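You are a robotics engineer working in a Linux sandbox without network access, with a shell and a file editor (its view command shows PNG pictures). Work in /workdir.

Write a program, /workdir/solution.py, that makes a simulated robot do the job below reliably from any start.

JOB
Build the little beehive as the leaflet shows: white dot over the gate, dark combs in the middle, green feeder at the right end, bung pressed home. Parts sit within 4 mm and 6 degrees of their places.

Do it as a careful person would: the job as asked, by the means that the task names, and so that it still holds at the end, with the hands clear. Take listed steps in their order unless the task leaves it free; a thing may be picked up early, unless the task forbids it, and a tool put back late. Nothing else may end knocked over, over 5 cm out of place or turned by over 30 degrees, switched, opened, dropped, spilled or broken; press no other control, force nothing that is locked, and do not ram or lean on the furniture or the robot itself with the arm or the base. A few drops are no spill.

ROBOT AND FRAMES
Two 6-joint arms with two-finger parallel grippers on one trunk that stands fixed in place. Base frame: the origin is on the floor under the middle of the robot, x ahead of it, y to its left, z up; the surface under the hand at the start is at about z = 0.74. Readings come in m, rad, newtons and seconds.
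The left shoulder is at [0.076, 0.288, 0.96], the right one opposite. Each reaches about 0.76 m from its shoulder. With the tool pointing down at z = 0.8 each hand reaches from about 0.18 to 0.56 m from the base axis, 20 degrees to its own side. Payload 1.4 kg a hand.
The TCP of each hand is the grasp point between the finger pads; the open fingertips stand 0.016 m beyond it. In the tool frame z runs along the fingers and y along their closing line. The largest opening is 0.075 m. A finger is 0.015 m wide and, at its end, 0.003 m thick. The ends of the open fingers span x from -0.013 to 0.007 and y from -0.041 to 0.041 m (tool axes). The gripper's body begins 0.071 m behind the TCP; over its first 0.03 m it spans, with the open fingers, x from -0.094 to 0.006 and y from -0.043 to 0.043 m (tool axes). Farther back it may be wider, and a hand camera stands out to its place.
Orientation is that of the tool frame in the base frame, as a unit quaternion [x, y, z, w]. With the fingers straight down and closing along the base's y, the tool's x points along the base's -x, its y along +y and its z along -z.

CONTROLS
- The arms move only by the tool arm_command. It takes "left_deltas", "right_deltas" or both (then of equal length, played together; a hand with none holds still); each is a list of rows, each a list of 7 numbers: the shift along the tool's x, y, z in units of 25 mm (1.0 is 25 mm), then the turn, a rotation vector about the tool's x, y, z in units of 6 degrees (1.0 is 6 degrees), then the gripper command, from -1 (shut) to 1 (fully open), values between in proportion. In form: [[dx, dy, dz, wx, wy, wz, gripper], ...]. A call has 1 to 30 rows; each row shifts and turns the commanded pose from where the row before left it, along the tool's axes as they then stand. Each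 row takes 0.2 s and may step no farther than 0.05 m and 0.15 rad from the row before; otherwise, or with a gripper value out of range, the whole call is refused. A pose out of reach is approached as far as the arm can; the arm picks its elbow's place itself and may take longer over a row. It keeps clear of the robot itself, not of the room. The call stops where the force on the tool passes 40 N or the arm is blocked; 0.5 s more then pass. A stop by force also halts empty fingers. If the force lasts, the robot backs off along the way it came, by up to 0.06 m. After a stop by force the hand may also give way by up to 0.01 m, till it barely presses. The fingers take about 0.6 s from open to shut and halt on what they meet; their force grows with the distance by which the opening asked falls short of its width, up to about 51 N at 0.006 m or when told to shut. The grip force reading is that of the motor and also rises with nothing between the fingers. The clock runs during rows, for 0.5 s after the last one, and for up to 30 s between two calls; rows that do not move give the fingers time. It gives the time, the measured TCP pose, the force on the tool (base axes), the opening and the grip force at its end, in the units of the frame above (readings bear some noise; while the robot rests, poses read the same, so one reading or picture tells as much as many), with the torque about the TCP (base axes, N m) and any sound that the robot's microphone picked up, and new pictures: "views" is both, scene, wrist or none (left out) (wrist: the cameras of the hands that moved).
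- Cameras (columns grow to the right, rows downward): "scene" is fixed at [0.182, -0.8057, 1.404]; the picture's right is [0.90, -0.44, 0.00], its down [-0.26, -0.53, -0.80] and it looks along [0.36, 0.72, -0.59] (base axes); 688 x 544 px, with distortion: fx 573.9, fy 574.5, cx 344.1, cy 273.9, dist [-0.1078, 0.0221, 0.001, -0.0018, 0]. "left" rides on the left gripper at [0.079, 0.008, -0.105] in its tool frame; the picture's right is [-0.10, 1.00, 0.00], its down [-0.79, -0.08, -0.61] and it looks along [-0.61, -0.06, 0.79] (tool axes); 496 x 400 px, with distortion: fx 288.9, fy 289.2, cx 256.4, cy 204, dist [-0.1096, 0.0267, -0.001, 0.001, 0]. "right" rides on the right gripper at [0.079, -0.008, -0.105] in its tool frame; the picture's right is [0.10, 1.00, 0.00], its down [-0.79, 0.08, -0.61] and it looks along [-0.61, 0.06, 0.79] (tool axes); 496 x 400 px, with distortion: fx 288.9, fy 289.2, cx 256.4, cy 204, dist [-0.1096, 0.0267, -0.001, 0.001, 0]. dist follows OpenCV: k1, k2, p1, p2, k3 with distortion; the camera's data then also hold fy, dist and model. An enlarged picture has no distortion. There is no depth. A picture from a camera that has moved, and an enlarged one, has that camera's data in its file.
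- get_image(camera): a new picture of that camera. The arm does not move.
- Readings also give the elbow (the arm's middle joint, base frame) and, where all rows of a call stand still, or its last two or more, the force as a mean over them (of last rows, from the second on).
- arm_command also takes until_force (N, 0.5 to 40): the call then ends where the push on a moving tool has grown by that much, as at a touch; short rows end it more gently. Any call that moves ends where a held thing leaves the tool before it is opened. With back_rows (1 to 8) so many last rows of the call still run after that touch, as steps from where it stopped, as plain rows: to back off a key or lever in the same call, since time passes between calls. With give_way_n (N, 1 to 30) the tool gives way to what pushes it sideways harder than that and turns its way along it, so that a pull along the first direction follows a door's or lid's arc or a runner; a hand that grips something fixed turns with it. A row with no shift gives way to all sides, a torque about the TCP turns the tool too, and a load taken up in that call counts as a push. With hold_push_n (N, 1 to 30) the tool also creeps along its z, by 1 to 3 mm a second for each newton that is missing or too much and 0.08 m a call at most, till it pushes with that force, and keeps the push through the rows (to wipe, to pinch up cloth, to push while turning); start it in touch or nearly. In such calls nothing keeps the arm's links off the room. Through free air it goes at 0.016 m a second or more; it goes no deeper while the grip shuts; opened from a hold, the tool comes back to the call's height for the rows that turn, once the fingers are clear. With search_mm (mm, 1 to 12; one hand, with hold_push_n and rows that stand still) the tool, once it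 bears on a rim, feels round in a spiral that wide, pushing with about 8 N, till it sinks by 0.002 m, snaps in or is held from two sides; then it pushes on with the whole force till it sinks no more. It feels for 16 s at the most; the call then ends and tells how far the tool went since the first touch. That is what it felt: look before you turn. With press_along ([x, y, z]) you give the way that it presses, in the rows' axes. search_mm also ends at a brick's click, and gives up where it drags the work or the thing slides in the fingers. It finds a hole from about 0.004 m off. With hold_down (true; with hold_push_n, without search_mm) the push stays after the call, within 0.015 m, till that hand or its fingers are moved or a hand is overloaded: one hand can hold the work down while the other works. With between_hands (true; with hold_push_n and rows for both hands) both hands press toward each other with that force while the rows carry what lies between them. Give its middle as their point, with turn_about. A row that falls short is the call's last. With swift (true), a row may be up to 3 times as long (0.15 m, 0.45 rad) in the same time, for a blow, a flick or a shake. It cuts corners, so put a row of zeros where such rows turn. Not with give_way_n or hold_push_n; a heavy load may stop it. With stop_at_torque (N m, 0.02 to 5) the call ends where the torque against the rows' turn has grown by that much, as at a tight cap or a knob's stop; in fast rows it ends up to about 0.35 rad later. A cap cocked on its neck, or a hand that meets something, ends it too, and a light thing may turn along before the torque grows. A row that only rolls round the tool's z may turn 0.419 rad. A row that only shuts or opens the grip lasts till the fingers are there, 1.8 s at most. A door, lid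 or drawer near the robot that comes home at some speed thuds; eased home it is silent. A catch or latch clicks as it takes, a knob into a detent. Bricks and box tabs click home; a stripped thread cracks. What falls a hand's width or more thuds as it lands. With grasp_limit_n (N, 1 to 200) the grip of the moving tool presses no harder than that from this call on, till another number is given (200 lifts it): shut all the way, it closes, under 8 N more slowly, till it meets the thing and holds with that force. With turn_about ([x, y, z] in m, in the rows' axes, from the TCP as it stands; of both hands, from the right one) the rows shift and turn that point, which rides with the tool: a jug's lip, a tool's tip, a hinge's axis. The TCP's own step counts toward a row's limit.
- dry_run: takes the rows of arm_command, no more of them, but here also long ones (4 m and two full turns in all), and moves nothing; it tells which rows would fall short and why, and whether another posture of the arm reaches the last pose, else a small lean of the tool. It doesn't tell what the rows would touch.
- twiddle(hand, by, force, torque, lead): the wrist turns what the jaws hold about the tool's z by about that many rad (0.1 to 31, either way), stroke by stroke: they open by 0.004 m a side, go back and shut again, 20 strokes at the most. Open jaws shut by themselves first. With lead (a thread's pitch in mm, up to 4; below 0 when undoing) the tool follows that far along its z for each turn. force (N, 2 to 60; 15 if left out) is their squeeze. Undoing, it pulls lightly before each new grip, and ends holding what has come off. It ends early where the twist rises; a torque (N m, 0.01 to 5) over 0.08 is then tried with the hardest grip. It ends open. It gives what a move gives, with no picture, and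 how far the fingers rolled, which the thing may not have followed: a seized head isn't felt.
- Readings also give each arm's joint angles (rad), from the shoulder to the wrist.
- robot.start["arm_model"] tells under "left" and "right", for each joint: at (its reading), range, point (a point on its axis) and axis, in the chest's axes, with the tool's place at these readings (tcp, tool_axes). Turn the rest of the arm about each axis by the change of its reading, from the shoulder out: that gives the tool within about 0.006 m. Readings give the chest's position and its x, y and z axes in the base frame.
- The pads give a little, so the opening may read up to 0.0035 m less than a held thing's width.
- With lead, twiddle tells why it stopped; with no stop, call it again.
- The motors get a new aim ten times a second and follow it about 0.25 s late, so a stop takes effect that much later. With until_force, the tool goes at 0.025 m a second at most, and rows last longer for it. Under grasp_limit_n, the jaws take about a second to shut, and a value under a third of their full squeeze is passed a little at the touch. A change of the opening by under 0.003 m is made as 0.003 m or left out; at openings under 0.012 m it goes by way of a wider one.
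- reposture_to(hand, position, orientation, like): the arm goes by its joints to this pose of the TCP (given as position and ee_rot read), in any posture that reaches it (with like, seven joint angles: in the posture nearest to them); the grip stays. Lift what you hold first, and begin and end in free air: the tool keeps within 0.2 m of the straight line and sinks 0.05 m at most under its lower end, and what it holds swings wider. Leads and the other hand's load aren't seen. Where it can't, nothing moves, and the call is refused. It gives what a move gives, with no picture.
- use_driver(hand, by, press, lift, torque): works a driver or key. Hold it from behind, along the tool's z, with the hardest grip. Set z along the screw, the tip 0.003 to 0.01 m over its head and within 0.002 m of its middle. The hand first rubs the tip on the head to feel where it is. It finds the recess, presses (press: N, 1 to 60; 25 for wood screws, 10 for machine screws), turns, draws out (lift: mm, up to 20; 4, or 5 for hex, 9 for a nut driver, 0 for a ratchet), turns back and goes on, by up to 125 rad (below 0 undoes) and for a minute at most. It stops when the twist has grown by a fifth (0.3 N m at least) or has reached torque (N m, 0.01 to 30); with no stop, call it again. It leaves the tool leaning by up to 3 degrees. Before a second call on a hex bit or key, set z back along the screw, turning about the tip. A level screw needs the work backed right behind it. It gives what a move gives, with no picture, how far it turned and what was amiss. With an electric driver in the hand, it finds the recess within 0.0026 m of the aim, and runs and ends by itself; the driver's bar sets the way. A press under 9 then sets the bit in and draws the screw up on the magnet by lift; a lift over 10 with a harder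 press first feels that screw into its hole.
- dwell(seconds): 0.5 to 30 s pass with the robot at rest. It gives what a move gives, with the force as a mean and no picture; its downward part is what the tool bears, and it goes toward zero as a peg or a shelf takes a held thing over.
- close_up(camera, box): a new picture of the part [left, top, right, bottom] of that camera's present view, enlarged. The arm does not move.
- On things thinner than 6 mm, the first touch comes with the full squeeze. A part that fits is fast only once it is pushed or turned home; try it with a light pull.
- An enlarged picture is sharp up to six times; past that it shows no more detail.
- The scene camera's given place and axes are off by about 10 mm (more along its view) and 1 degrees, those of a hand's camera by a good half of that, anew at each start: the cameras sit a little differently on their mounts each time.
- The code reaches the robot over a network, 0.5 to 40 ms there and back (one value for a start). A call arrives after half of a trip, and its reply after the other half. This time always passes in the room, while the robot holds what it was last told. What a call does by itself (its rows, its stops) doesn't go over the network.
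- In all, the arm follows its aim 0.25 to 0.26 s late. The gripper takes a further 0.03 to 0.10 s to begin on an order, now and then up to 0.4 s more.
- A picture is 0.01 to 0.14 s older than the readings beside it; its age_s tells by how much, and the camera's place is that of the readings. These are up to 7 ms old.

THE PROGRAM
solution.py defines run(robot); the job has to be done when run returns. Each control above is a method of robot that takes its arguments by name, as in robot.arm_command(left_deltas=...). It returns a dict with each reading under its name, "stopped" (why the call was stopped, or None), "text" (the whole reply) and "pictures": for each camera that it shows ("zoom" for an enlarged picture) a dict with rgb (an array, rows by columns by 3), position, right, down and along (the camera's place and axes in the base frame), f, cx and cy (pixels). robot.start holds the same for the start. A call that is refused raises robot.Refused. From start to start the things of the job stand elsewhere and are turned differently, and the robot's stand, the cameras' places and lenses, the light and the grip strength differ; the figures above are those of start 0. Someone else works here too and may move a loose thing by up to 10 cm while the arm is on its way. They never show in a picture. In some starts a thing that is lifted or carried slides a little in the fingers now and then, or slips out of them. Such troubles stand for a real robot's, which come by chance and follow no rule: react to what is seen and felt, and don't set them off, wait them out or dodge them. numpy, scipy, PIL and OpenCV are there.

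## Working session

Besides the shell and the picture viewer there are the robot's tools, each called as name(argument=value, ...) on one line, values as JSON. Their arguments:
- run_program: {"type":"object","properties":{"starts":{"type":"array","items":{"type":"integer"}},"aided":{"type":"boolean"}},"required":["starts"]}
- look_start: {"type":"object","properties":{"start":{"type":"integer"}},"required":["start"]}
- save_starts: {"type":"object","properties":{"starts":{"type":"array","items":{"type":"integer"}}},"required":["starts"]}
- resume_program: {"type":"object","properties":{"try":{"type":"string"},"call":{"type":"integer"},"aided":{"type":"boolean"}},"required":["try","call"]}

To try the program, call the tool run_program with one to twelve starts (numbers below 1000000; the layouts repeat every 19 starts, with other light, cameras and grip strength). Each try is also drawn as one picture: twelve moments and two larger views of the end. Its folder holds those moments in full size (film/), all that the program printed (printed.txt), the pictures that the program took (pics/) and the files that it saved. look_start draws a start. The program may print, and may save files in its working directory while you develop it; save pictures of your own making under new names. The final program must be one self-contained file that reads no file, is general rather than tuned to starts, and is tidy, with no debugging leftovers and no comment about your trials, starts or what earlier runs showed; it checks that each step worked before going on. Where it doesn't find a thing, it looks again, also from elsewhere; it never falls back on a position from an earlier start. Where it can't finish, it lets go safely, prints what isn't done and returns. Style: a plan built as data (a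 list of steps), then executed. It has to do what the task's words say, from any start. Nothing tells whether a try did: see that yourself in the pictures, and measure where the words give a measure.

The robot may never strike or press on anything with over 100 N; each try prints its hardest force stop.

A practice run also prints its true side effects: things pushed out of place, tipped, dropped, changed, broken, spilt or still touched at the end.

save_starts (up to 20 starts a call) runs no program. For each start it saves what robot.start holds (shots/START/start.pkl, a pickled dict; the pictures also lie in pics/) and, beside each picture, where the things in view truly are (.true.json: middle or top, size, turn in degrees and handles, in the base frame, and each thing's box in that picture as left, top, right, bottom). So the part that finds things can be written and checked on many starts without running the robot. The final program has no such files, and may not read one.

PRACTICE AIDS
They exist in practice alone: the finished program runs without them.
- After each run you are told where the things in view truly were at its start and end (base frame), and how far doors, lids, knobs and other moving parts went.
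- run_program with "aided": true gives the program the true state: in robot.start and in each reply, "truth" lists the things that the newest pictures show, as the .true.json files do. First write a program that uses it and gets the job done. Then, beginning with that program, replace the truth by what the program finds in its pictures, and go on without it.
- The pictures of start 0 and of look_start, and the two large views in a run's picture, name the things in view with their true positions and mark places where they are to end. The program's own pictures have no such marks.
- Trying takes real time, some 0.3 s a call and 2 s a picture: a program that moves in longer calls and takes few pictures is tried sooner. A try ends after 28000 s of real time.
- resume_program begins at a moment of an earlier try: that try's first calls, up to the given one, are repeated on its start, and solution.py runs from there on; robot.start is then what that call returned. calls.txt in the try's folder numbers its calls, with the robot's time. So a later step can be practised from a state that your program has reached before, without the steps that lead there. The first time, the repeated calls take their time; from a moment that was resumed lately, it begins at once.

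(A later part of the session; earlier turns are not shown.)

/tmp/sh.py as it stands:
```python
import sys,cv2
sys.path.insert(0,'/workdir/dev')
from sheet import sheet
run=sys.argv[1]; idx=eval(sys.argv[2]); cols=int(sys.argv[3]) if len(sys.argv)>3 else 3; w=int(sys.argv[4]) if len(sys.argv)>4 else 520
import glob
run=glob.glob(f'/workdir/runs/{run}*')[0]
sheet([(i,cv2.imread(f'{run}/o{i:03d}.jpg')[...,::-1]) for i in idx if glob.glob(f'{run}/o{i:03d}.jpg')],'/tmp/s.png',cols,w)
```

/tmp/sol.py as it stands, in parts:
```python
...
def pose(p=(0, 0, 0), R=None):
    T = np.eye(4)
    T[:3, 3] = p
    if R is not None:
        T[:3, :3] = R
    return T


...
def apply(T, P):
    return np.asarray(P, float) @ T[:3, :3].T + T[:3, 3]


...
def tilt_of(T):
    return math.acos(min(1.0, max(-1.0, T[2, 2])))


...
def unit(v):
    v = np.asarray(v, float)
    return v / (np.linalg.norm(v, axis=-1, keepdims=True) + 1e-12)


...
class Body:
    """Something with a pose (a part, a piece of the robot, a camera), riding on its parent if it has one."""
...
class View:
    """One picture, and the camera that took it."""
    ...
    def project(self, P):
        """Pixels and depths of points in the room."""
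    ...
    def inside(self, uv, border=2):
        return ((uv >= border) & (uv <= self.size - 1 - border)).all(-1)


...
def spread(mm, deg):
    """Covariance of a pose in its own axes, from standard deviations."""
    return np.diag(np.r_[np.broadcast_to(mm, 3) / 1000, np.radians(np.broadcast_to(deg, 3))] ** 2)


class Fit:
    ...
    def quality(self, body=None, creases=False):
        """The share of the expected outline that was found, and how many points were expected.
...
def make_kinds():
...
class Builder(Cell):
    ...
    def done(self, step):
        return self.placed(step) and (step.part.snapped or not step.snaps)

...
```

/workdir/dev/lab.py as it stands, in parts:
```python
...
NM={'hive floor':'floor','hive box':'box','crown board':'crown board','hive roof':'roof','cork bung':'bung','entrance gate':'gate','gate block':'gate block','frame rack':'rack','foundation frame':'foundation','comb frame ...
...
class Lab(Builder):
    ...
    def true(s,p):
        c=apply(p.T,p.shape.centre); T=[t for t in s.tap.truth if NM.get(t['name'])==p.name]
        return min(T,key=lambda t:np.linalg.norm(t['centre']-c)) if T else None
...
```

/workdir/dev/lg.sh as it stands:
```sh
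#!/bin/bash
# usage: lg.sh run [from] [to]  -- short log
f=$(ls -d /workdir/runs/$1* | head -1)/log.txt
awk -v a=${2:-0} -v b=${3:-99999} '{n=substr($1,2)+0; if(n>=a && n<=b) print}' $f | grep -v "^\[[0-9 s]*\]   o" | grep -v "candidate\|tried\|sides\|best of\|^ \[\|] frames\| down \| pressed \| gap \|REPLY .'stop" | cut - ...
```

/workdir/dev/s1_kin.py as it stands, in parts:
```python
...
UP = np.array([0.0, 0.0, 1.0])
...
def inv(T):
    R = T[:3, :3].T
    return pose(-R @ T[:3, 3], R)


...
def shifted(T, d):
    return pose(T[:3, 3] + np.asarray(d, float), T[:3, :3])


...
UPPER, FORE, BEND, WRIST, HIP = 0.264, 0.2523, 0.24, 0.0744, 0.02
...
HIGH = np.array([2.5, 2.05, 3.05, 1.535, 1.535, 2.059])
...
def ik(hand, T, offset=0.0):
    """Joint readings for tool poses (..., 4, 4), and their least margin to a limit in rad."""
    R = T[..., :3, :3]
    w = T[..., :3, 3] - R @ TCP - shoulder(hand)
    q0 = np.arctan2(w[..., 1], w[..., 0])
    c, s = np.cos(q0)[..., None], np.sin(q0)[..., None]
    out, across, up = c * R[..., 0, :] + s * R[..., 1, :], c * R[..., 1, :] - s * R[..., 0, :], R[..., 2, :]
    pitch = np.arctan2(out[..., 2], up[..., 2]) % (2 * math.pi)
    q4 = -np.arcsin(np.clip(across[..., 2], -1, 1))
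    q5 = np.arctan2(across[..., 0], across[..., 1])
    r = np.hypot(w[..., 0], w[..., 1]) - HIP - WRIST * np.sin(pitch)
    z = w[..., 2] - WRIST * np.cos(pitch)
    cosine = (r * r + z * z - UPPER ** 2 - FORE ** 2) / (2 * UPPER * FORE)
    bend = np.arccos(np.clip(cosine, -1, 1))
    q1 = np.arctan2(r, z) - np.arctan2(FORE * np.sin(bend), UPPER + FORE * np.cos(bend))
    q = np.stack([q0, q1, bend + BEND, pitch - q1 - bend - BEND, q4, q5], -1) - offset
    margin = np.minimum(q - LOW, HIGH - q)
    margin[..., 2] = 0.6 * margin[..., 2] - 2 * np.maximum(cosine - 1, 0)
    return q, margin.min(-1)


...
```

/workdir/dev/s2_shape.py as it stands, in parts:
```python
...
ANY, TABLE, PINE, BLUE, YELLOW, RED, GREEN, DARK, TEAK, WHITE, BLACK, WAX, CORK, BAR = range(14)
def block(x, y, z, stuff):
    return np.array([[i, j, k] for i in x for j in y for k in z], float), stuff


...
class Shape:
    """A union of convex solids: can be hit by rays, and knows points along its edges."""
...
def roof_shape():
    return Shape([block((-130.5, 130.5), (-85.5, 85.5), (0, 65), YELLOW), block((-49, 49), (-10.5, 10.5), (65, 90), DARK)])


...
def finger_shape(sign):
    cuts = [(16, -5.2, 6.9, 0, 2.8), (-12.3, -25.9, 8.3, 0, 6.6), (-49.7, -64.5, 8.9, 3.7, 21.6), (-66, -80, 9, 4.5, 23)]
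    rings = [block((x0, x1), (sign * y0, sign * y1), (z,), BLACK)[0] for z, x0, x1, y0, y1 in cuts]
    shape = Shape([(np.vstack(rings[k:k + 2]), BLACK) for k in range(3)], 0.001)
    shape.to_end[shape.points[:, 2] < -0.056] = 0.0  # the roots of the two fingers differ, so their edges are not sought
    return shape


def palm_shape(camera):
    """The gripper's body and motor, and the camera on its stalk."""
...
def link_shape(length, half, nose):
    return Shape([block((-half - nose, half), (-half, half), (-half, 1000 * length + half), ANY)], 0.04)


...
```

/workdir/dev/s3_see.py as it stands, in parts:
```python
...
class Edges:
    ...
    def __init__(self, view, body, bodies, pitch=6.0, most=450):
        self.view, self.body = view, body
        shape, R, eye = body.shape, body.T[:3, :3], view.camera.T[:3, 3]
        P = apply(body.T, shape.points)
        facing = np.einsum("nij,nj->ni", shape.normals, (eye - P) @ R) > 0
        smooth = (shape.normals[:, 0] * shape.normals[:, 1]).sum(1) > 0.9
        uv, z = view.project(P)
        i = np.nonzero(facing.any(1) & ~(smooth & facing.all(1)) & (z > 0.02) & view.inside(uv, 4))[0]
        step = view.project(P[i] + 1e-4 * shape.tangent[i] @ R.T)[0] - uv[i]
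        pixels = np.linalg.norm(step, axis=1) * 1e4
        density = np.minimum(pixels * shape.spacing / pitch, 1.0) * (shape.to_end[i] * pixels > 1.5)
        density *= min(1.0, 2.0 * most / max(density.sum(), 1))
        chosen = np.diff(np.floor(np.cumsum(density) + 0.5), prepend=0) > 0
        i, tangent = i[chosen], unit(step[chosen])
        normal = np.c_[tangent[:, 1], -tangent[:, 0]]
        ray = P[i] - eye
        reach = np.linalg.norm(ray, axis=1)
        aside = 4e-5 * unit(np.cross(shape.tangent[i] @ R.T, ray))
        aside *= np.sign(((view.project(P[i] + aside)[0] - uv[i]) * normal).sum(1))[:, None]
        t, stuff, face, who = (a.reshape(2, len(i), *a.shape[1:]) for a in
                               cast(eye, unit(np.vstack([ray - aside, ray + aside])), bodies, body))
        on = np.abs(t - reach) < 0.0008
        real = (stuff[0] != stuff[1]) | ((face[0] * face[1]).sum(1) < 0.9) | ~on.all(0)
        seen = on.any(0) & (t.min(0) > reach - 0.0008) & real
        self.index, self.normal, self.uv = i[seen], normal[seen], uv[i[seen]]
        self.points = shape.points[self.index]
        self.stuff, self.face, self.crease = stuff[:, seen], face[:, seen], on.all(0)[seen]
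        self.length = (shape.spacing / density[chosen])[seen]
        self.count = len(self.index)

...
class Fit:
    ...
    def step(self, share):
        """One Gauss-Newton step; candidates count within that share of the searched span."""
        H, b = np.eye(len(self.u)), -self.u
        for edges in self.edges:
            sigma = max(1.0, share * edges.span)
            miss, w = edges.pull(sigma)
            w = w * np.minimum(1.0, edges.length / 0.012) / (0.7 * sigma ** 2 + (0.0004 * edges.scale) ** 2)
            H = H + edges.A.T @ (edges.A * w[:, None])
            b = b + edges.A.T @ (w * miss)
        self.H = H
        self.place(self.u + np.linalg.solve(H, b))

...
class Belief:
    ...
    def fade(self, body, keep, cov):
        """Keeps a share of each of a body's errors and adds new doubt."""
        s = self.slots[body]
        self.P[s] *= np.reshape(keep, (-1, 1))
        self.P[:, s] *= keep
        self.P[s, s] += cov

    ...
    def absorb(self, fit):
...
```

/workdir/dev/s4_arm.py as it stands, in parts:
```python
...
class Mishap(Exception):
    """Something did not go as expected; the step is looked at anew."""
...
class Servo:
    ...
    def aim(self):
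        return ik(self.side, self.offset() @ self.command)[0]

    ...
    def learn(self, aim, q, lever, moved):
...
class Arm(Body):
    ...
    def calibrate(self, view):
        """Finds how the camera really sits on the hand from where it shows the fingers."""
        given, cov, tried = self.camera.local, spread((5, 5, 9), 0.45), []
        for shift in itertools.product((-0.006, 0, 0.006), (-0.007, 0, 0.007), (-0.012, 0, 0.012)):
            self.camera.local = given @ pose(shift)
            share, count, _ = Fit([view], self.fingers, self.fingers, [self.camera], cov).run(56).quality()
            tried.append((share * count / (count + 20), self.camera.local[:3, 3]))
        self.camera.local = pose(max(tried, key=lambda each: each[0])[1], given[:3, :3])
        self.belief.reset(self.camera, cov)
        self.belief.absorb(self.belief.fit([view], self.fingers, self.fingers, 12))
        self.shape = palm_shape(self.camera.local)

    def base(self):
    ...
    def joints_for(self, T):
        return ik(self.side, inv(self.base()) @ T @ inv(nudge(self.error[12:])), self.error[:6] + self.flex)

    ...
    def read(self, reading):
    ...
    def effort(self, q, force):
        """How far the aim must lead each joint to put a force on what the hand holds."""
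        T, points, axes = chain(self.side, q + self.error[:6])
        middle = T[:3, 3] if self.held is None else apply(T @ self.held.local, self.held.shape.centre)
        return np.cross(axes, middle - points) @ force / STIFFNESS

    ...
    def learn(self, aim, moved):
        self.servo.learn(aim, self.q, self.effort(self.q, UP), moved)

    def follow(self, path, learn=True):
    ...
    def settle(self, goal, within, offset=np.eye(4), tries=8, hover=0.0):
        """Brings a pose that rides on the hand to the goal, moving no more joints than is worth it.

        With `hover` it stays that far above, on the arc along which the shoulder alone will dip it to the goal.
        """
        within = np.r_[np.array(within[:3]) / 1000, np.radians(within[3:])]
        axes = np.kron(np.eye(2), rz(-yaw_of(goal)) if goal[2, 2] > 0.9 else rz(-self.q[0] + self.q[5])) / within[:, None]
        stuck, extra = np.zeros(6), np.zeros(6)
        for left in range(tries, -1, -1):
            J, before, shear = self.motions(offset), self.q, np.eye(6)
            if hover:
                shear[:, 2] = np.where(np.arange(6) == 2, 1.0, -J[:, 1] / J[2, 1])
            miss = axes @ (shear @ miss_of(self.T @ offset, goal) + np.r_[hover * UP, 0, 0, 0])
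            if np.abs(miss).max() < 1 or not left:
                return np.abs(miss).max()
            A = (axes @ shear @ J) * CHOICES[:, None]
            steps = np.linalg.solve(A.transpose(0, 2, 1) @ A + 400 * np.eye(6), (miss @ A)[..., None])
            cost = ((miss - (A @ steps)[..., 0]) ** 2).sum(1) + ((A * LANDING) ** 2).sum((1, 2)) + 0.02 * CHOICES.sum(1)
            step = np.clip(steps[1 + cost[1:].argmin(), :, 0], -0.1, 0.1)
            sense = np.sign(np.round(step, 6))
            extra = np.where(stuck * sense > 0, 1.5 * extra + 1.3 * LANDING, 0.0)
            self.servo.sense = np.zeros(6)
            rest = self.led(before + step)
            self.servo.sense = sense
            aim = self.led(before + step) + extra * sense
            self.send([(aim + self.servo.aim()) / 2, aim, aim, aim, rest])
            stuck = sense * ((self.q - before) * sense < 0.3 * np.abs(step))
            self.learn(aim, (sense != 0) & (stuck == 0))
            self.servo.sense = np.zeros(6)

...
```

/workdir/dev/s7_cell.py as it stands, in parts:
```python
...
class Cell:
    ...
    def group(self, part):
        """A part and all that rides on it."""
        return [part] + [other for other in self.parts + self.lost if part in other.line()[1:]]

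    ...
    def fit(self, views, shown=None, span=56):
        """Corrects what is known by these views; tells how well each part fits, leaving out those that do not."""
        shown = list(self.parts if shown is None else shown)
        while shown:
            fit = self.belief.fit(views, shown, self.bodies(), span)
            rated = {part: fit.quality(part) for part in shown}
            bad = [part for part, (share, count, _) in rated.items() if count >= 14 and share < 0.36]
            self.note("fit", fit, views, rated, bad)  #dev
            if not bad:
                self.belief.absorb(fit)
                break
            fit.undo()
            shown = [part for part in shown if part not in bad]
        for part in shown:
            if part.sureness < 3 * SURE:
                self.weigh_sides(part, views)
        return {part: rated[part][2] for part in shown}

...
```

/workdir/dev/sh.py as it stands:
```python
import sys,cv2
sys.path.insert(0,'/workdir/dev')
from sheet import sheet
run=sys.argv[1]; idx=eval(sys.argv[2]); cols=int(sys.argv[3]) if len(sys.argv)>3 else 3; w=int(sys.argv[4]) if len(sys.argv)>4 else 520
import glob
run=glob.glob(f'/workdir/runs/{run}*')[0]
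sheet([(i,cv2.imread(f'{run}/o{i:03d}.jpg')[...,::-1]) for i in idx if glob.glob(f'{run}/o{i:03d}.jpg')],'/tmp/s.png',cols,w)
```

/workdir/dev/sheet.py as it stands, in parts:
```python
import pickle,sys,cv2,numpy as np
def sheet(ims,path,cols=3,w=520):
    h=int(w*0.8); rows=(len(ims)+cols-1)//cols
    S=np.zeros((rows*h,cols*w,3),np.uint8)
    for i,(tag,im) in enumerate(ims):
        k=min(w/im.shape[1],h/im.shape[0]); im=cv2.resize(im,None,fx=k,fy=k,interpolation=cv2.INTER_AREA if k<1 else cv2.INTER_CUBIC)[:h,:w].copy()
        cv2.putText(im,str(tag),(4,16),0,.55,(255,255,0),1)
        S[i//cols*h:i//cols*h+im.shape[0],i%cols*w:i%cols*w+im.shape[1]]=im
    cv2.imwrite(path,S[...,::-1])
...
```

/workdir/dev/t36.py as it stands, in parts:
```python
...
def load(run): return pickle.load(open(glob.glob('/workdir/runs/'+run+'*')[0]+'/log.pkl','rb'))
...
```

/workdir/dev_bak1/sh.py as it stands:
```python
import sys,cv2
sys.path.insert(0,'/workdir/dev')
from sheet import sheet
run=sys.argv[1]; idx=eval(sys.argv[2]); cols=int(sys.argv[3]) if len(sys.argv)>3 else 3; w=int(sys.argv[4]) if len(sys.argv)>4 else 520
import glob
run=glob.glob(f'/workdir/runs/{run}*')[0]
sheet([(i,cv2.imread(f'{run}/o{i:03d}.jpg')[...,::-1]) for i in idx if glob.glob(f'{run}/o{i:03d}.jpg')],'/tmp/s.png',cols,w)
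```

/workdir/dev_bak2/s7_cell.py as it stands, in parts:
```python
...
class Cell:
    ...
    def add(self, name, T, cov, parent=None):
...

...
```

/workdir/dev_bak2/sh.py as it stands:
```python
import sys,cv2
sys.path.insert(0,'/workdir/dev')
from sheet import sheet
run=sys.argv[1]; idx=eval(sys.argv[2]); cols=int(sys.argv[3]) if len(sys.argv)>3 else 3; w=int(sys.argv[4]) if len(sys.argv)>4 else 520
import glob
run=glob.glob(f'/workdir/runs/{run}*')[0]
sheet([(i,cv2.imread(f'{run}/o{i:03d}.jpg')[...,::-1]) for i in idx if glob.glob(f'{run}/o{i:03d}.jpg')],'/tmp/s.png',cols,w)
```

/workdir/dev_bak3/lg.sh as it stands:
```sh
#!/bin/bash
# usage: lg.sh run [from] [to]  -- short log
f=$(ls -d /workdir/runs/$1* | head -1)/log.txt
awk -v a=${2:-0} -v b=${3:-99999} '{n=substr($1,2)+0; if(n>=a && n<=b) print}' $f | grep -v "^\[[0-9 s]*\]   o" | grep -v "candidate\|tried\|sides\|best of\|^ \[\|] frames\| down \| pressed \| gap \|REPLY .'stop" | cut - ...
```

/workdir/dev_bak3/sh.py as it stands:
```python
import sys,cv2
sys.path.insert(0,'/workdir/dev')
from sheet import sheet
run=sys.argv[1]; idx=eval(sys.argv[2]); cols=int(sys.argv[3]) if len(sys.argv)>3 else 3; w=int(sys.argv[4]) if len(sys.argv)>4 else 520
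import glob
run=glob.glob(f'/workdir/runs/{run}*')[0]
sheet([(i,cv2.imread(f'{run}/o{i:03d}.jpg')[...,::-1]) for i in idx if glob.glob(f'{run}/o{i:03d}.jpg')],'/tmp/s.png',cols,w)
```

```bash
cd /workdir/dev; ./lg.sh 020_start44 341 392 | sed 's/  */ /g' | awk '{$2="";$3=""; print}'; ./lg.sh 020_start44 435 600 | sed 's/  */ /g' | awk '{$2="";$3=""; print}'; ./lg.sh 020_start55 537 620 | sed 's/  */ /g' | awk '{$2="";$3=""; print}'; ./lg.sh 019 512 700 | sed 's/  */ /g' | awk '{$2="";$3=""; print}'
```

```text
[341   ROUTE crown board (405,441,740,98) l45[5 4]>(625,14,867,101) 0.9
[348   at grasp [ 0.1 0.6 -0.9 -0.2 -0.7 0.1]
[360   aimed [0.7] [-1.3 -1.5 8.6 -0.3 0. 0.2] | err [-0.1 -0.2 0.6] t0
[361   dipped [-1. -2.5 -1.7 0.2 -0.3 0.2] | err [-0.5 -0.1 -1.7] t0
[366   left [-2. -2.4 0.4 -0. -0. -0.1] | err [ 0.4 -0.2 0.4] t0
[366   ROUTE crown board (627,12,868,101) l45[5 4]>(625,13,868,101) 0.9
[371   at grasp [-1.8 1.1 0.2 0.1 0.2 0.1]
[387   aimed [0.7] [-0.8 -0.8 6.6 0.2 0.3 -0.3] | err [-1.4 0.4 -1.4] t0
[388   dipped [ 0.5 -0.7 -2.2 0.8 -0.1 -0.3] | err [-2.7 0.4 -3.2] t0
[435   ROUTE roof (606,-271,739,101) r45[32 0]~15=(350,-60,920,-100)l70[-32 0]>(626,12,856,-79) 18.2
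[445   at grasp [-0. 1.5 -1.2 0.4 -0.4 -0. ]
[463   at grasp [ 1.3 0.9 -0.2 -0.2 -0.4 0.1]
[483   aimed [0.7] [-0.1 1.2 6. -0.2 0.4 0.1] | err [-3.7 1.4 -3. ] t0
[484   dipped [ 0.2 -0.5 -5. -1. 0.8 0.1] | err [-2.9 1.3 -5.1] t1
[489   aimed [0.6] [ 1. 1.1 8.6 0.5 0.2 -0.2] | err [-2.5 1.6 -5.4] t0
[490   dipped [ 1.4 -0.7 -4.5 -0.3 0.5 -0.5] | err [-0.9 0.4 -6.5] t1
[495   left [ 2.8 -0.4 -0.7 0.1 -0.1 -0.2] | err [-0.1 0.2 -0.7] t0
[495   ROUTE roof (625,11,855,-80) l70[-32 0]>(625,13,856,-79) 3.9
[500   at grasp [ 0.3 -0.4 0.1 0. -0. -0.2]
[513   aimed [1.] [ 1. -0.3 6.5 -0.1 0.5 -0.3] | err [-3. 1.8 -4.5] t0
[514   dipped [ 0.6 -1.4 -6.2 -1.2 1. -0.4] | err [-3.1 1.5 -6.3] t1
[521   aimed [0.8] [ 0.8 1.1 5.9 0.2 0.6 -0.1] | err [-1.5 1.5 -6.1] t0
[522   dipped [-0. -0.4 -5.3 -0.6 0.9 -0.1] | err [-1.9 1.7 -7.3] t1
[527   left [ 2.9 -1.3 -0.6 0. -0.1 -0.1] | err [ 0.2 0.2 -0.6] t0
[527   ROUTE roof (624,11,855,-80) l70[-32 0]>(625,14,855,-79) 3.7
[531   at grasp [-0.3 0.1 -1.6 -0.1 -0.4 -0.1]
[546   aimed [0.8] [-0. 0.5 4.5 -0.1 0.2 -0.1] | err [-1.4 1.7 -3.5] t0
[547   dipped [ -0.3 -2.1 -12.2 -1.7 0.8 -0.1] | err [-1.2 0.3 -5.2] t1
[555   aimed [0.9] [ 0.7 1.7 8.7 -0.2 0.6 -0.5] | err [-1.6 2.2 -2.3] t0
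[556   dipped [ 0.2 0.9 -1.1 -0.9 0.9 -0.5] | err [-1.9 2. -4.1] t1
[561   left [ 2.7 -1.3 -0.1 -0.1 -0.1 -0.5] | err [ 0.8 -1. -0.1] t0
[565   over 0.4292784103722769 [-0.7 0.8 -5.9 -0.2 0.1 0.2]
[566   touch [-1.6 0.8 -2. -0.2 0.1 0.3] | err [ 0.6 -0.9 -0.3] t0
[567   push [-4.5 3.3 -2.3 0.6 0.7 0.9] | err [ 0.6 -0.9 -0.3] t0
[573   END []
[573   robot calls took 1012
[537   ROUTE roof (698,-337,739,80) r70[-32 0]~-28=(350,-60,920,80)l70[32 0]>(632,-38,856,108) 18.6
[547   at grasp [ 2.2 0.9 6.4 -0.6 0.1 -0. ]
[547   MISHAP the fingers did not get to the roof
[549   ROUTE roof (698,-337,739,80) r54[-16 0]~-40=(350,-60,920,80)l70[32 0]>(632,-38,856,108) 19.8
[558   at grasp [-1. -0. -2.4 0.4 0.1 0.2]
[575   at grasp [-0.8 0.7 -1. -0.1 -0.1 0.1]
[595   aimed [0.6] [-0.7 -0.4 6.2 0.2 -0. -0.4] | err [-2.9 1.3 -4.8] t0
[596   dipped [ 1. 1.3 -12.9 1.5 -1.1 -0.4] | err [-3.5 1.7 -4.9] t1
[604   aimed [1.] [-0.3 -1.5 7.2 0.5 -0.1 -0.3] | err [-3.2 2.7 -1.8] t1
[607   aimed [0.9] [-0.7 -0.9 6.9 0.5 -0.3 -0.5] | err [-2.6 2. -2.2] t0
[608   dipped [ 0.2 -1.5 -1.7 0.9 -0.7 -0.4] | err [-1.9 0.5 -3.7] t1
[613   left [-1.7 -0.8 -0.8 0.2 0.2 -0.4] | err [-0.4 0.3 -0.8] t0
[615   END []
[615   robot calls took 1040
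[512   ROUTE roof (707,-337,739,90) r62[32 0]~40=(350,-60,920,-100)l45[-32 0]>(589,29,856,-58) 17.8
[527   at grasp [ 3.7 -5.7 5.9 0.2 0.2 -1.1]
[527   MISHAP the fingers did not get to the roof
[529   ROUTE roof (707,-337,739,90) r62[-32 0]~-50=(350,-60,920,80)l45[32 0]>(589,29,856,122) 18.9
[541   at grasp [ 1.5 -4.3 5.6 -0.2 1.1 -0.1]
[541   MISHAP the fingers did not get to the roof
[542   ROUTE roof (707,-337,739,90) r54[16 0]~50=(350,-60,920,-100)l54[-32 0]>(589,29,856,-58) 19.5
[554   at grasp [ 1.7 -4.9 3.4 0.1 0.9 -0.6]
[574   at grasp [ 0.3 0.2 -1.6 0. 0.5 0.3]
[592   aimed [1.] [ 0.5 2. 10. 0.2 -0.5 0. ] | err [-14.2 -0.8 -2. ] t1
[593   dipped [-0.2 1.4 -3.1 -0.5 0.5 0.1] | err [-14.2 -0.9 -3.1] t0
[594   dipped [ 2.8 2.7 -4.9 -0.3 0.1 -0.1] | err [-13.7 -0.6 -2.9] t0
[597   aimed [1.] [ 1.4 -0. 4. 0.2 -0.1 -0.1] | err [-14.8 -1.6 -2. ] t0
[598   dipped [ 1.3 -0.1 -4.3 -0.2 0.5 -0.1] | err [-14.6 -1.1 -4.3] t0
[599   dipped [ 3.3 0.2 -5.6 -0.2 0.2 -0.3] | err [-14.5 -0.2 -4.5] t0
[610   aimed [6.6] [ 6.9 1.3 13. 0.5 -1.9 -0.5] | err [-13.6 -0.1 -3. ] t2
[620   aimed [6.] [ 6.4 2.5 13. 0.7 -1.9 -0.1] | err [-16. -1.8 -4. ] t2
[630   aimed [6.6] [ 6.9 3. 13.4 0.9 -2. -0.3] | err [-16.4 -2.1 -3.6] t2
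[631   dipped [15.8 2.4 4.8 0.4 -2.9 -0.8] | err [-15.9 -1.4 -4.2] t3
[632   dipped [14.7 2.4 0.6 0.1 -2.6 -0.8] | err [-15.6 -2.5 -4.5] t3
[637   left [ 9. -0. -0.7 -0.1 0.1 -0.6] | err [-10.7 0. -0.7] t0
[637   ROUTE roof (594,22,855,-58) l54[-16 0]>(589,29,856,-58) 1.6
[641   at grasp [ 1.2 -0.7 -0.3 -0.1 -0.4 0.2]
[655   aimed [0.8] [ 1.5 0.2 5.8 -0.6 -0.2 -0. ] | err [ 0.3 -1.3 -2.2] t1
[656   dipped [-1. -0.4 -9.5 -1.5 1.1 0.1] | err [ 1.3 -2.4 -2.6] t2
[666   aimed [1.3] [ 0.8 1.3 7.4 -0.5 0.8 -0.2] | err [-0.2 -1.1 -1.6] t1
[671   aimed [1.] [ 0.4 1.1 5.6 -0.4 0.7 -0.3] | err [ 0.4 -0.8 -1.4] t1
[672   dipped [ 1.5 1.4 -1. -0.7 0.8 -0.3] | err [-0.3 -0.4 -3. ] t1
[677   left [ 2.4 1.1 -0.2 -0.2 -0. -0.3] | err [-0.5 0.2 -0.2] t0
[679   END []
[679   robot calls took 316
```

```bash
cd /workdir/dev; cat > t48.py <<'EOF'
# depth bias of single-part fits in scene close-ups
from lab import *
import glob,collections
K=make_kinds(); res=collections.defaultdict(list)
table=Body('t',Shape([block((250,1150),(-650,800),(600,740),TABLE)],.5),np.eye(4))
FS=[finger_shape(-1),finger_shape(1)]; PS=palm_shape(pose((.079,0,-.105))); LS=[link_shape(*s) for s in LIMBS]
for run in sorted(glob.glob('/workdir/runs/020*')+glob.glob('/workdir/runs/016*')):
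    snaps=[s for s in pickle.load(open(run+'/snaps.pkl','rb')) if s[2]=='scene' and s[3][0]>1100]; loc=collections.defaultdict(list)
    for n,T,name,f,c,dist,bs in snaps[::2]:
        im=cv2.imread(f'{run}/r{n:03d}.jpg')[...,::-1]; v=View({'rgb':im,'f':f[0],'fy':f[1],'cx':c[0],'cy':c[1],'dist':dist},Body(name,None,T))
        B=[];nf=nl=0
        for a,X in bs:
            if a in K: B.append(Body(a,K[a].shape,X))
            elif a=='finger': B.append(Body(a,FS[nf%2],X)); nf+=1
            elif a=='limb': B.append(Body(a,LS[nl%3],X)); nl+=1
            else: B.append(Body(a,PS,X))
        for b in B:
            if b.name in('roof','box','crown board','floor','rack') and v.inside(v.project(apply(b.T,b.shape.corners))[0]).all() and tilt_of(b.T)<.004:
                z=b.T[2,3]
                if min(abs(z-h) for h in {'roof':(.74,.8557),'box':(.74,.7577),'crown board':(.74,.8677)}.get(b.name,(.74,)))>.001: continue
                st=b.local; F=Fit([v],[b],B+[table],[b],spread(6,.2)).run(6); q=F.quality()
                ray=unit(apply(st,b.shape.centre)-T[:3,3]); d=(apply(b.T,b.shape.centre)-apply(st,b.shape.centre))@ray
                if q[0]>.6 and q[1]>100: loc[b.name].append(d*1e3)
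                b.local=st
    print(run[-11:],' '.join(f'{k[:5]} {np.median(x):.1f}±{np.std(x):.1f}({len(x)})' for k,x in sorted(loc.items())))
EOF
export OMP_NUM_THREADS=1; python3 t48.py; python3 - <<'EOF'
import json
for t in json.load(open('/workdir/shots/0/pics/000_scene.true.json'))['things']: print(t['name'],t['size'],t['foot_top_z'])
EOF
```

```text
016_start39 box -0.7±0.4(20) crown -0.3±0.5(6) floor 1.1±0.2(3) rack 0.4±0.0(1)
016_start42 box -0.8±0.6(14) crown 0.7±1.3(12) floor -0.6±0.4(5) rack 0.3±0.0(1)
020_start44 box -1.0±0.8(20) crown 0.4±0.8(6) floor 0.7±0.7(7) roof 0.7±1.9(3)
020_start46 box -1.1±0.6(4) crown 0.9±0.0(1) floor -0.2±0.1(4) rack 2.3±0.0(1)
020_start51 box -1.5±0.6(40) floor 0.2±0.3(9) roof 2.3±0.0(1)
020_start55 box -0.7±0.6(25) crown 0.0±0.5(7) floor 0.3±0.2(4) rack -0.7±0.0(1)
hive floor [0.262, 0.206, 0.036] [0.74, 0.776]
entrance gate [0.07, 0.008, 0.038] [0.746, 0.784]
hive box [0.236, 0.146, 0.11] [0.74, 0.85]
foundation frame [0.018, 0.132, 0.097] [0.749, 0.846]
foundation frame [0.018, 0.132, 0.097] [0.749, 0.846]
comb frame [0.02, 0.132, 0.097] [0.749, 0.846]
comb frame [0.02, 0.132, 0.097] [0.749, 0.846]
foundation frame [0.018, 0.132, 0.097] [0.749, 0.846]
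frame feeder [0.022, 0.132, 0.097] [0.749, 0.846]
crown board [0.236, 0.146, 0.024] [0.74, 0.764]
hive roof [0.261, 0.171, 0.09] [0.74, 0.83]
cork bung [0.038, 0.038, 0.03] [0.74, 0.77]
frame rack [0.266, 0.14, 0.098] [0.74, 0.838]
gate block [0.08, 0.044, 0.016] [0.74, 0.756]
```

```bash
cd /workdir/dev; awk '{n=substr($1,2)+0; if(n>=463 && n<=496) print}' ../runs/020_start44/log.txt | cut -c1-200 | sed 's/  */ /g' | grep " o[0-9]"; N=$(awk '{n=substr($1,2)+0; if(n>=484 && n<=489) print}' ../runs/020_start44/log.txt | grep -o " o[0-9]*" | tail -1 | tr -d ' o'); python3 sh.py 020_start44 "[$N,$N+1]" 2 800
```

```text
[473 875s 992] o222 roo:0.9/275/0.8 rac:0.2/78/0.2 roof[ 2.4 0.1 0.5 0.2 -0.5 -0.2] BAD rack
[473 875s 992] o224 roo:0.9/275/0.8 roof[ 2.4 0.1 0.5 0.2 -0.5 -0.2] 
[477 887s 1007] o226 roo:0.7/217/0.7 rac:0.3/22/0.3 flo:0.5/97/0.3 roof[-4.5 -0.6 -4.4 -0.2 3.6 -0.1] BAD rack
[477 887s 1008] o228 roo:0.7/216/0.7 flo:0.5/97/0.3 roof[-4.5 -0.6 -4.4 -0.2 3.6 -0.1] 
[483 895s 1016] o230 roo:0.7/229/0.7 rac:0.4/24/0.4 flo:0.5/107/0.4 BAD rack crown board
[483 895s 1016] o232 roo:0.7/229/0.7 flo:0.5/107/0.4 
[487 900s 1022] o234 roo:0.8/232/0.8 rac:0.4/25/0.3 
[495 910s 1034] o236 rac:0.4/27/0.3 
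```

View /tmp/s.png

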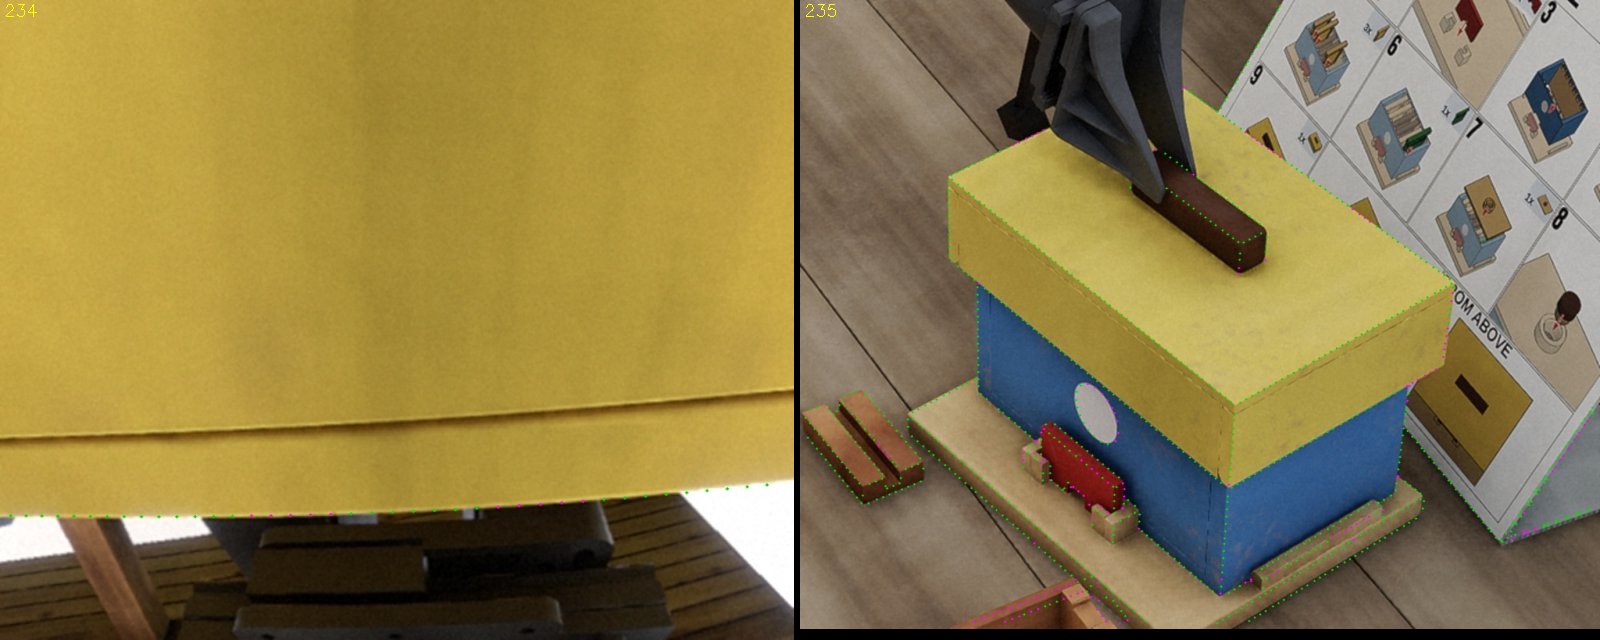

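```bash
cd /workdir/dev; cat > t49.py <<'EOF'
from lab import *
import glob,collections,re
K=make_kinds()
table=Body('t',Shape([block((250,1150),(-650,800),(600,740),TABLE)],.5),np.eye(4))
FS=[finger_shape(-1),finger_shape(1)]; PS=palm_shape(pose((.079,0,-.105))); LS=[link_shape(*s) for s in LIMBS]
def roof(s,h): return Shape([block((-130.5+s,130.5-s),(-85.5+s,85.5-s),(s,65-s),YELLOW),block((-49+h,49-h),(-10.5+h,10.5-h),(64,90-h),DARK)])
RS=[roof(0,0),roof(.3,.3),roof(.6,.6),roof(.3,1.)]
for run,off in (('016_start39',0),('019_start42',476),('020_start44',0),('020_start55',0)):
    run='/workdir/runs/'+run; log=pickle.load(open(run+'/log.pkl','rb'))[1]
    call={int(m.group(2))+1:int(m.group(1)) for m in re.finditer(r'\[(\d+) \d+s \d+\]   o(\d+)',open(run+'/log.txt').read())}; out=[]; done=set()
    for n,T,name,f,c,dist,bs in pickle.load(open(run+'/snaps.pkl','rb')):
        if name!='scene' or n not in call or call[n] in done: continue
        tr={NM.get(t['name']):t for t in log[call[n]-1-off][2].get('truth') or []}
        if 'roof' not in tr or 'box' not in tr or np.linalg.norm(np.array(tr['roof']['centre'][:2])-tr['box']['centre'][:2])>.02: continue
        done.add(call[n])
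        im=cv2.imread(f'{run}/r{n:03d}.jpg')[...,::-1]; v=View({'rgb':im,'f':f[0],'fy':f[1],'cx':c[0],'cy':c[1],'dist':dist},Body(name,None,T))
        B=[];nf=nl=0
        for a,X in bs:
            if a in K: B.append(Body(a,K[a].shape,X))
            elif a=='finger': B.append(Body(a,FS[nf%2],X)); nf+=1
            elif a=='limb': B.append(Body(a,LS[nl%3],X)); nl+=1
            else: B.append(Body(a,PS,X))
        b=[x for x in B if x.name=='roof'][0]; box=[x for x in B if x.name=='box'][0]; st=b.local; row=[]
        ray=unit(apply(st,b.shape.centre)-T[:3,3])
        def err(): return ((apply(b.T,[0,0,.045])-apply(box.T,[0,0,.055]))-(np.array(tr['roof']['centre'])-tr['box']['centre']))@ray*1e3
        row.append(err())
        for b.shape in RS:
            b.local=st; F=Fit([v],[b],B+[table],[b],spread(10,1)).run(8); row.append(err())
        out.append(row)
    out=np.array(out); print(run[-11:],len(out),np.median(out,0),out.std(0))
EOF
export OMP_NUM_THREADS=1; python3 t49.py
```

```text
016_start39 6 [ 1.7  1.9 -2.7 -7.3 -2.9] [0.2 0.1 0.2 0.2 0.2]Traceback (most recent call last):
  File "/workdir/dev/t49.py", line 13, in <module>
    tr={NM.get(t['name']):t for t in log[call[n]-1-off][2].get('truth') or []}
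                                     ~~~^^^^^^^^^^^^^^^
IndexError: list index out of range
```

```bash
cd /workdir/dev; head -3 ../runs/019_start42/log.txt | cut -c1-100; sed -i "s/    run='\/workdir\/runs\/'+run; log=pickle.load(open(run+'\/log.pkl','rb'))\[1\]/    run='\/workdir\/runs\/'+run; log=pickle.load(open(run+'\/log.pkl','rb'))[1]; off=int(open(run+'\/log.txt').readlines()[-1][1:].split()[0])-len(log)/" t49.py; export OMP_NUM_THREADS=1; python3 t49.py
```

```text
[504 806s 6]   o0  
[506 810s 8] over 0.3903976147805486 [-0.6  0.5 -8.2 -0.5  0.4 -0.2]
[507 811s 10] touch [-0.7  1.  -2.8 -0.7 -0.  -0.1] | err [ 0.1 -0.2 -0.3] t0
016_start39 6 [ 1.7  1.9 -2.7 -7.3 -2.9] [0.2 0.1 0.2 0.2 0.2]
019_start42 13 [-4. -4. -4. -4. -4.] [78.3 78.3 78.4 78.4 78.4]
020_start44 18 [ 4.1  5.3 -1.9 -9.4 -3.8] [2.4 0.8 0.8 0.8 0.9]
020_start55 5 [ 3.9  3.9 -0.6 -4.8 -1.5] [1.4 0.4 0.5 0.5 0.5]
```

```bash
cd /workdir/dev; cat > ed.py <<'EOF'
def rep(f,a,b,n=1):
    s=open(f).read(); assert s.count(a)==n,(f,s.count(a),a[:70]); open(f,'w').write(s.replace(a,b))
EOF
python3 - <<'EOF'
from ed import rep
# elbow reserve
rep('s1_kin.py','''    margin[..., 2] = 0.6 * margin[..., 2] - 2 * np.maximum(cosine - 1, 0)
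''','''    reserve = UPPER + FORE - np.hypot(r, z) - 0.003  # an arm that is nearly straight cannot be steered
    margin[..., 2] = np.minimum(HIGH[2] - q[..., 2], np.minimum(8 * reserve, 30 * reserve))
''')
rep('s2_shape.py','block((-130.5, 130.5), (-85.5, 85.5), (0, 65), YELLOW), block((-49, 49), (-10.5, 10.5), (65, 90), DARK)',
 'block((-130.3, 130.3), (-85.3, 85.3), (0.2, 64.8), YELLOW), block((-48.7, 48.7), (-10.2, 10.2), (64, 89.7), DARK)')
# swell
rep('s3_see.py','''        self.stuff, self.face, self.crease = stuff[:, seen], face[:, seen], on.all(0)[seen]
''','''        self.stuff, self.face, self.outward = stuff[:, seen], face[:, seen], (1.0 * on[0] - on[1])[seen]
''')
rep('s3_see.py','''        """One Gauss-Newton step; candidates count within that share of the searched span."""''',
'''        """One Gauss-Newton step; candidates count within that share of the searched span.

        Blur and rounded edges let each body look a little swollen or shrunk, which is fitted too.
        """''')
rep('s3_see.py','''            H = H + edges.A.T @ (edges.A * w[:, None])
            b = b + edges.A.T @ (w * miss)
''','''            swell = edges.outward * np.hypot(0.12, 0.00015 * edges.scale)
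            shared, total = edges.A.T @ (w * swell), 1 + w @ swell ** 2
            H = H + edges.A.T @ (edges.A * w[:, None]) - np.outer(shared, shared) / total
            b = b + edges.A.T @ (w * miss) - shared * (w * swell @ miss) / total
''')
rep('s7_cell.py','''if count >= 14 and share < 0.36]''','''
                   if count >= 14 and share < 0.36 and fit.quality(part, creases=True)[0] < 0.55]''')
rep('s7_cell.py','''in rated.items() \n''','''in rated.items()\n''')
rep('s4_arm.py','''        self.belief.absorb(self.belief.fit([view], self.fingers, self.fingers, 12))
''','''        self.belief.absorb(self.belief.fit([view], self.fingers, self.fingers, 12))
        self.belief.fade(self.camera, np.ones(6), spread(0.4, 0.05))
''')
rep('s4_arm.py','''        self.servo.learn(aim, self.q, self.effort(self.q, UP), moved)
''','''        if min(aim[2], self.q[2]) > BEND + 0.2:
            self.servo.learn(aim, self.q, self.effort(self.q, UP), moved)
''')
rep('s4_arm.py','''        stuck, extra = np.zeros(6), np.zeros(6)
''','''        stuck, extra = np.zeros(6), np.zeros(6)
        if self.joints_for(shifted(goal, hover * UP) @ inv(offset))[1] < -0.03:
            raise Mishap("out of reach")
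''')
EOF
cat t32.py t33.py
```

```text
from fake import *
import os; os.chdir('/tmp')
for n in eval(sys.argv[1]):
    c=make(n); c.planner.map_table(); t=time.time(); c.choose_site(); print(n,fm(c.site),round(c.planner.best,1),c.planner.detail,round(time.time()-t),flush=True)
from fake import *
import os; os.chdir('/tmp')
for n in eval(sys.argv[1]):
    c=make(n); c.planner.map_table(); b=c.part('bung'); was=fm(b.T); b.T=flat(.36,.62,.74,0); c.steps=[s for s in c.steps if s.name!='bung']; t=time.time(); c.choose_site(); print(n,was,fm(c.site),round(c.planner.best,1),c.planner.detail,round(time.time()-t),flush=True)
```

```bash
cd /workdir/dev; export OMP_NUM_THREADS=1 OPENBLAS_NUM_THREADS=1; (python3 t32.py "range(0,19,2)" > /tmp/a.txt 2>&1 &) ; python3 t32.py "range(1,19,2)" > /tmp/b.txt 2>&1; sleep 25; cat /tmp/a.txt /tmp/b.txt | sort -n | sed 's/  */ /g'
```

```text
0 (569,-18,740,-101) 24.0 [1.1 0.3 3.6 1.7 1.3 2.5 2.9 1. 0.9 1. 0.9 6.8] 28
1 (498,-21,740,82) 12.2 [2.6 1. 0.4 0.5 0.7 0.3 0.3 1. 1.7 0.5 0.7 2.5] 35
2 (545,2,740,163) 22.6 [3.4 0.5 1.6 1.3 0.9 2.9 2. 0.7 0.5 0.8 0.9 7.1] 27
3 (651,8,740,133) 51.7 [12.6 4.4 5.1 2.4 2.4 2.3 1.9 1.5 1.4 2.9 1.5 13.2] 24
4 (574,45,740,129) 37.8 [ 3.1 0.9 6.6 1.1 1.1 1.5 1.3 1. 1. 0.6 0.9 18.7] 25
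5 (581,4,740,-97) 23.5 [1.6 0.8 3.9 1.8 1.5 1.3 3.6 1.3 1. 0.9 1.2 4.6] 32
6 (609,16,740,-77) 37.1 [ 1.8 0.7 2. 1.7 1.7 1.7 2.6 1.4 1.4 1.8 1.4 18.8] 22
7 (547,179,740,-80) 24.0 [0.8 0.1 3.9 0.7 3.2 0.4 1.7 2.3 1.1 0.3 0.5 9. ] 26
8 (615,-20,740,-43) 39.9 [ 6. 0.9 2.4 1.4 1.7 1.3 1.3 2.8 5. 2.8 1.4 12.9] 18
9 (545,35,740,161) 18.2 [1.6 0.3 1.3 1.3 1. 3.1 2.2 0.9 0.7 0.5 2.4 3.1] 34
10 (516,202,740,-110) 19.7 [ 0.1 0.1 1. 0.4 10.3 0.5 1.2 1.7 0.7 0.3 0.3 3.3] 31
11 (517,10,740,-87) 18.0 [1.4 0.1 0.5 1.1 0.9 1.9 1.5 0.8 0.5 0.5 0.5 8.3] 32
12 (607,73,740,127) 32.5 [ 2.6 1.3 2.2 1.5 1.5 1.7 1.6 1.5 1.5 0.9 0.9 15.3] 21
13 (551,-56,740,-102) 24.5 [1.4 0.2 5.6 1.3 0.9 2.1 1.6 0.7 0.5 1.2 0.7 8.3] 33
14 (528,6,740,162) 17.3 [2.2 0.3 0.9 1.1 0.9 2.2 1.5 0.5 0.5 0.5 0.6 6.2] 34
15 (542,46,740,160) 26.1 [ 1.4 0.3 3.9 1.3 1. 2.4 1.7 0.9 0.7 0.5 0.5 11.5] 29
16 (652,10,740,-116) 145.8 [ 2.1 12.6 22.2 2.7 10.2 2.1 10.2 3.1 2.1 4.1 60.8 13.6] 19
17 (624,-19,740,-42) 54.1 [14.8 1. 1.8 1.7 1.8 1.3 1.4 2.1 2.3 4.4 1.4 20.1] 18
18 (576,57,740,125) 29.0 [ 2. 0.9 2.1 1.3 1.3 1.3 1.3 1.3 1.3 0.5 0.7 15.2] 20
```

```bash
cd /workdir/dev; export OMP_NUM_THREADS=1 OPENBLAS_NUM_THREADS=1; cat t34.py | head -20; python3 t33.py "[16]"; python3 t34.py "[16]"
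```

```text
from fake import *
import os; os.chdir('/tmp')
def top(c,extra=()):
    im=np.full((560,700,3),255,np.uint8); px=lambda p:(int(350-p[1]*500),int(560-p[0]*500))
    for k,(T,sh,col) in enumerate([(p.T,p.shape,(0,0,0)) for p in c.parts]+list(extra)):
        P=apply(T,sh.corners)[:,:2]; P=P[ConvexHull(P,qhull_options='QJ').vertices]; cv2.polylines(im,[np.array([px(p) for p in P])],True,col,1)
    for p in c.parts:
        if p.parent is None: cv2.putText(im,p.name[:5],px(p.T[:2,3]+[0,.03]),0,.4,(0,0,200))
    for h in SIDE: cv2.circle(im,px(shoulder(h)),5,(200,0,0),-1); cv2.circle(im,px(shoulder(h)),325,(200,200,200),1)
    return im
if __name__=='__main__':
    from sheet import sheet
    ims=[]
    for n in eval(sys.argv[1]):
        c=make(n); ims.append((n,top(c)))
    sheet(ims,'/tmp/s.png',3,560)
16 (500,25,740,134) (643,23,740,-118) 74.1 [ 1.3  4.  22.2  2.7 10.1  2.  10.1  4.   2.1  2.9 12.6] 19
```

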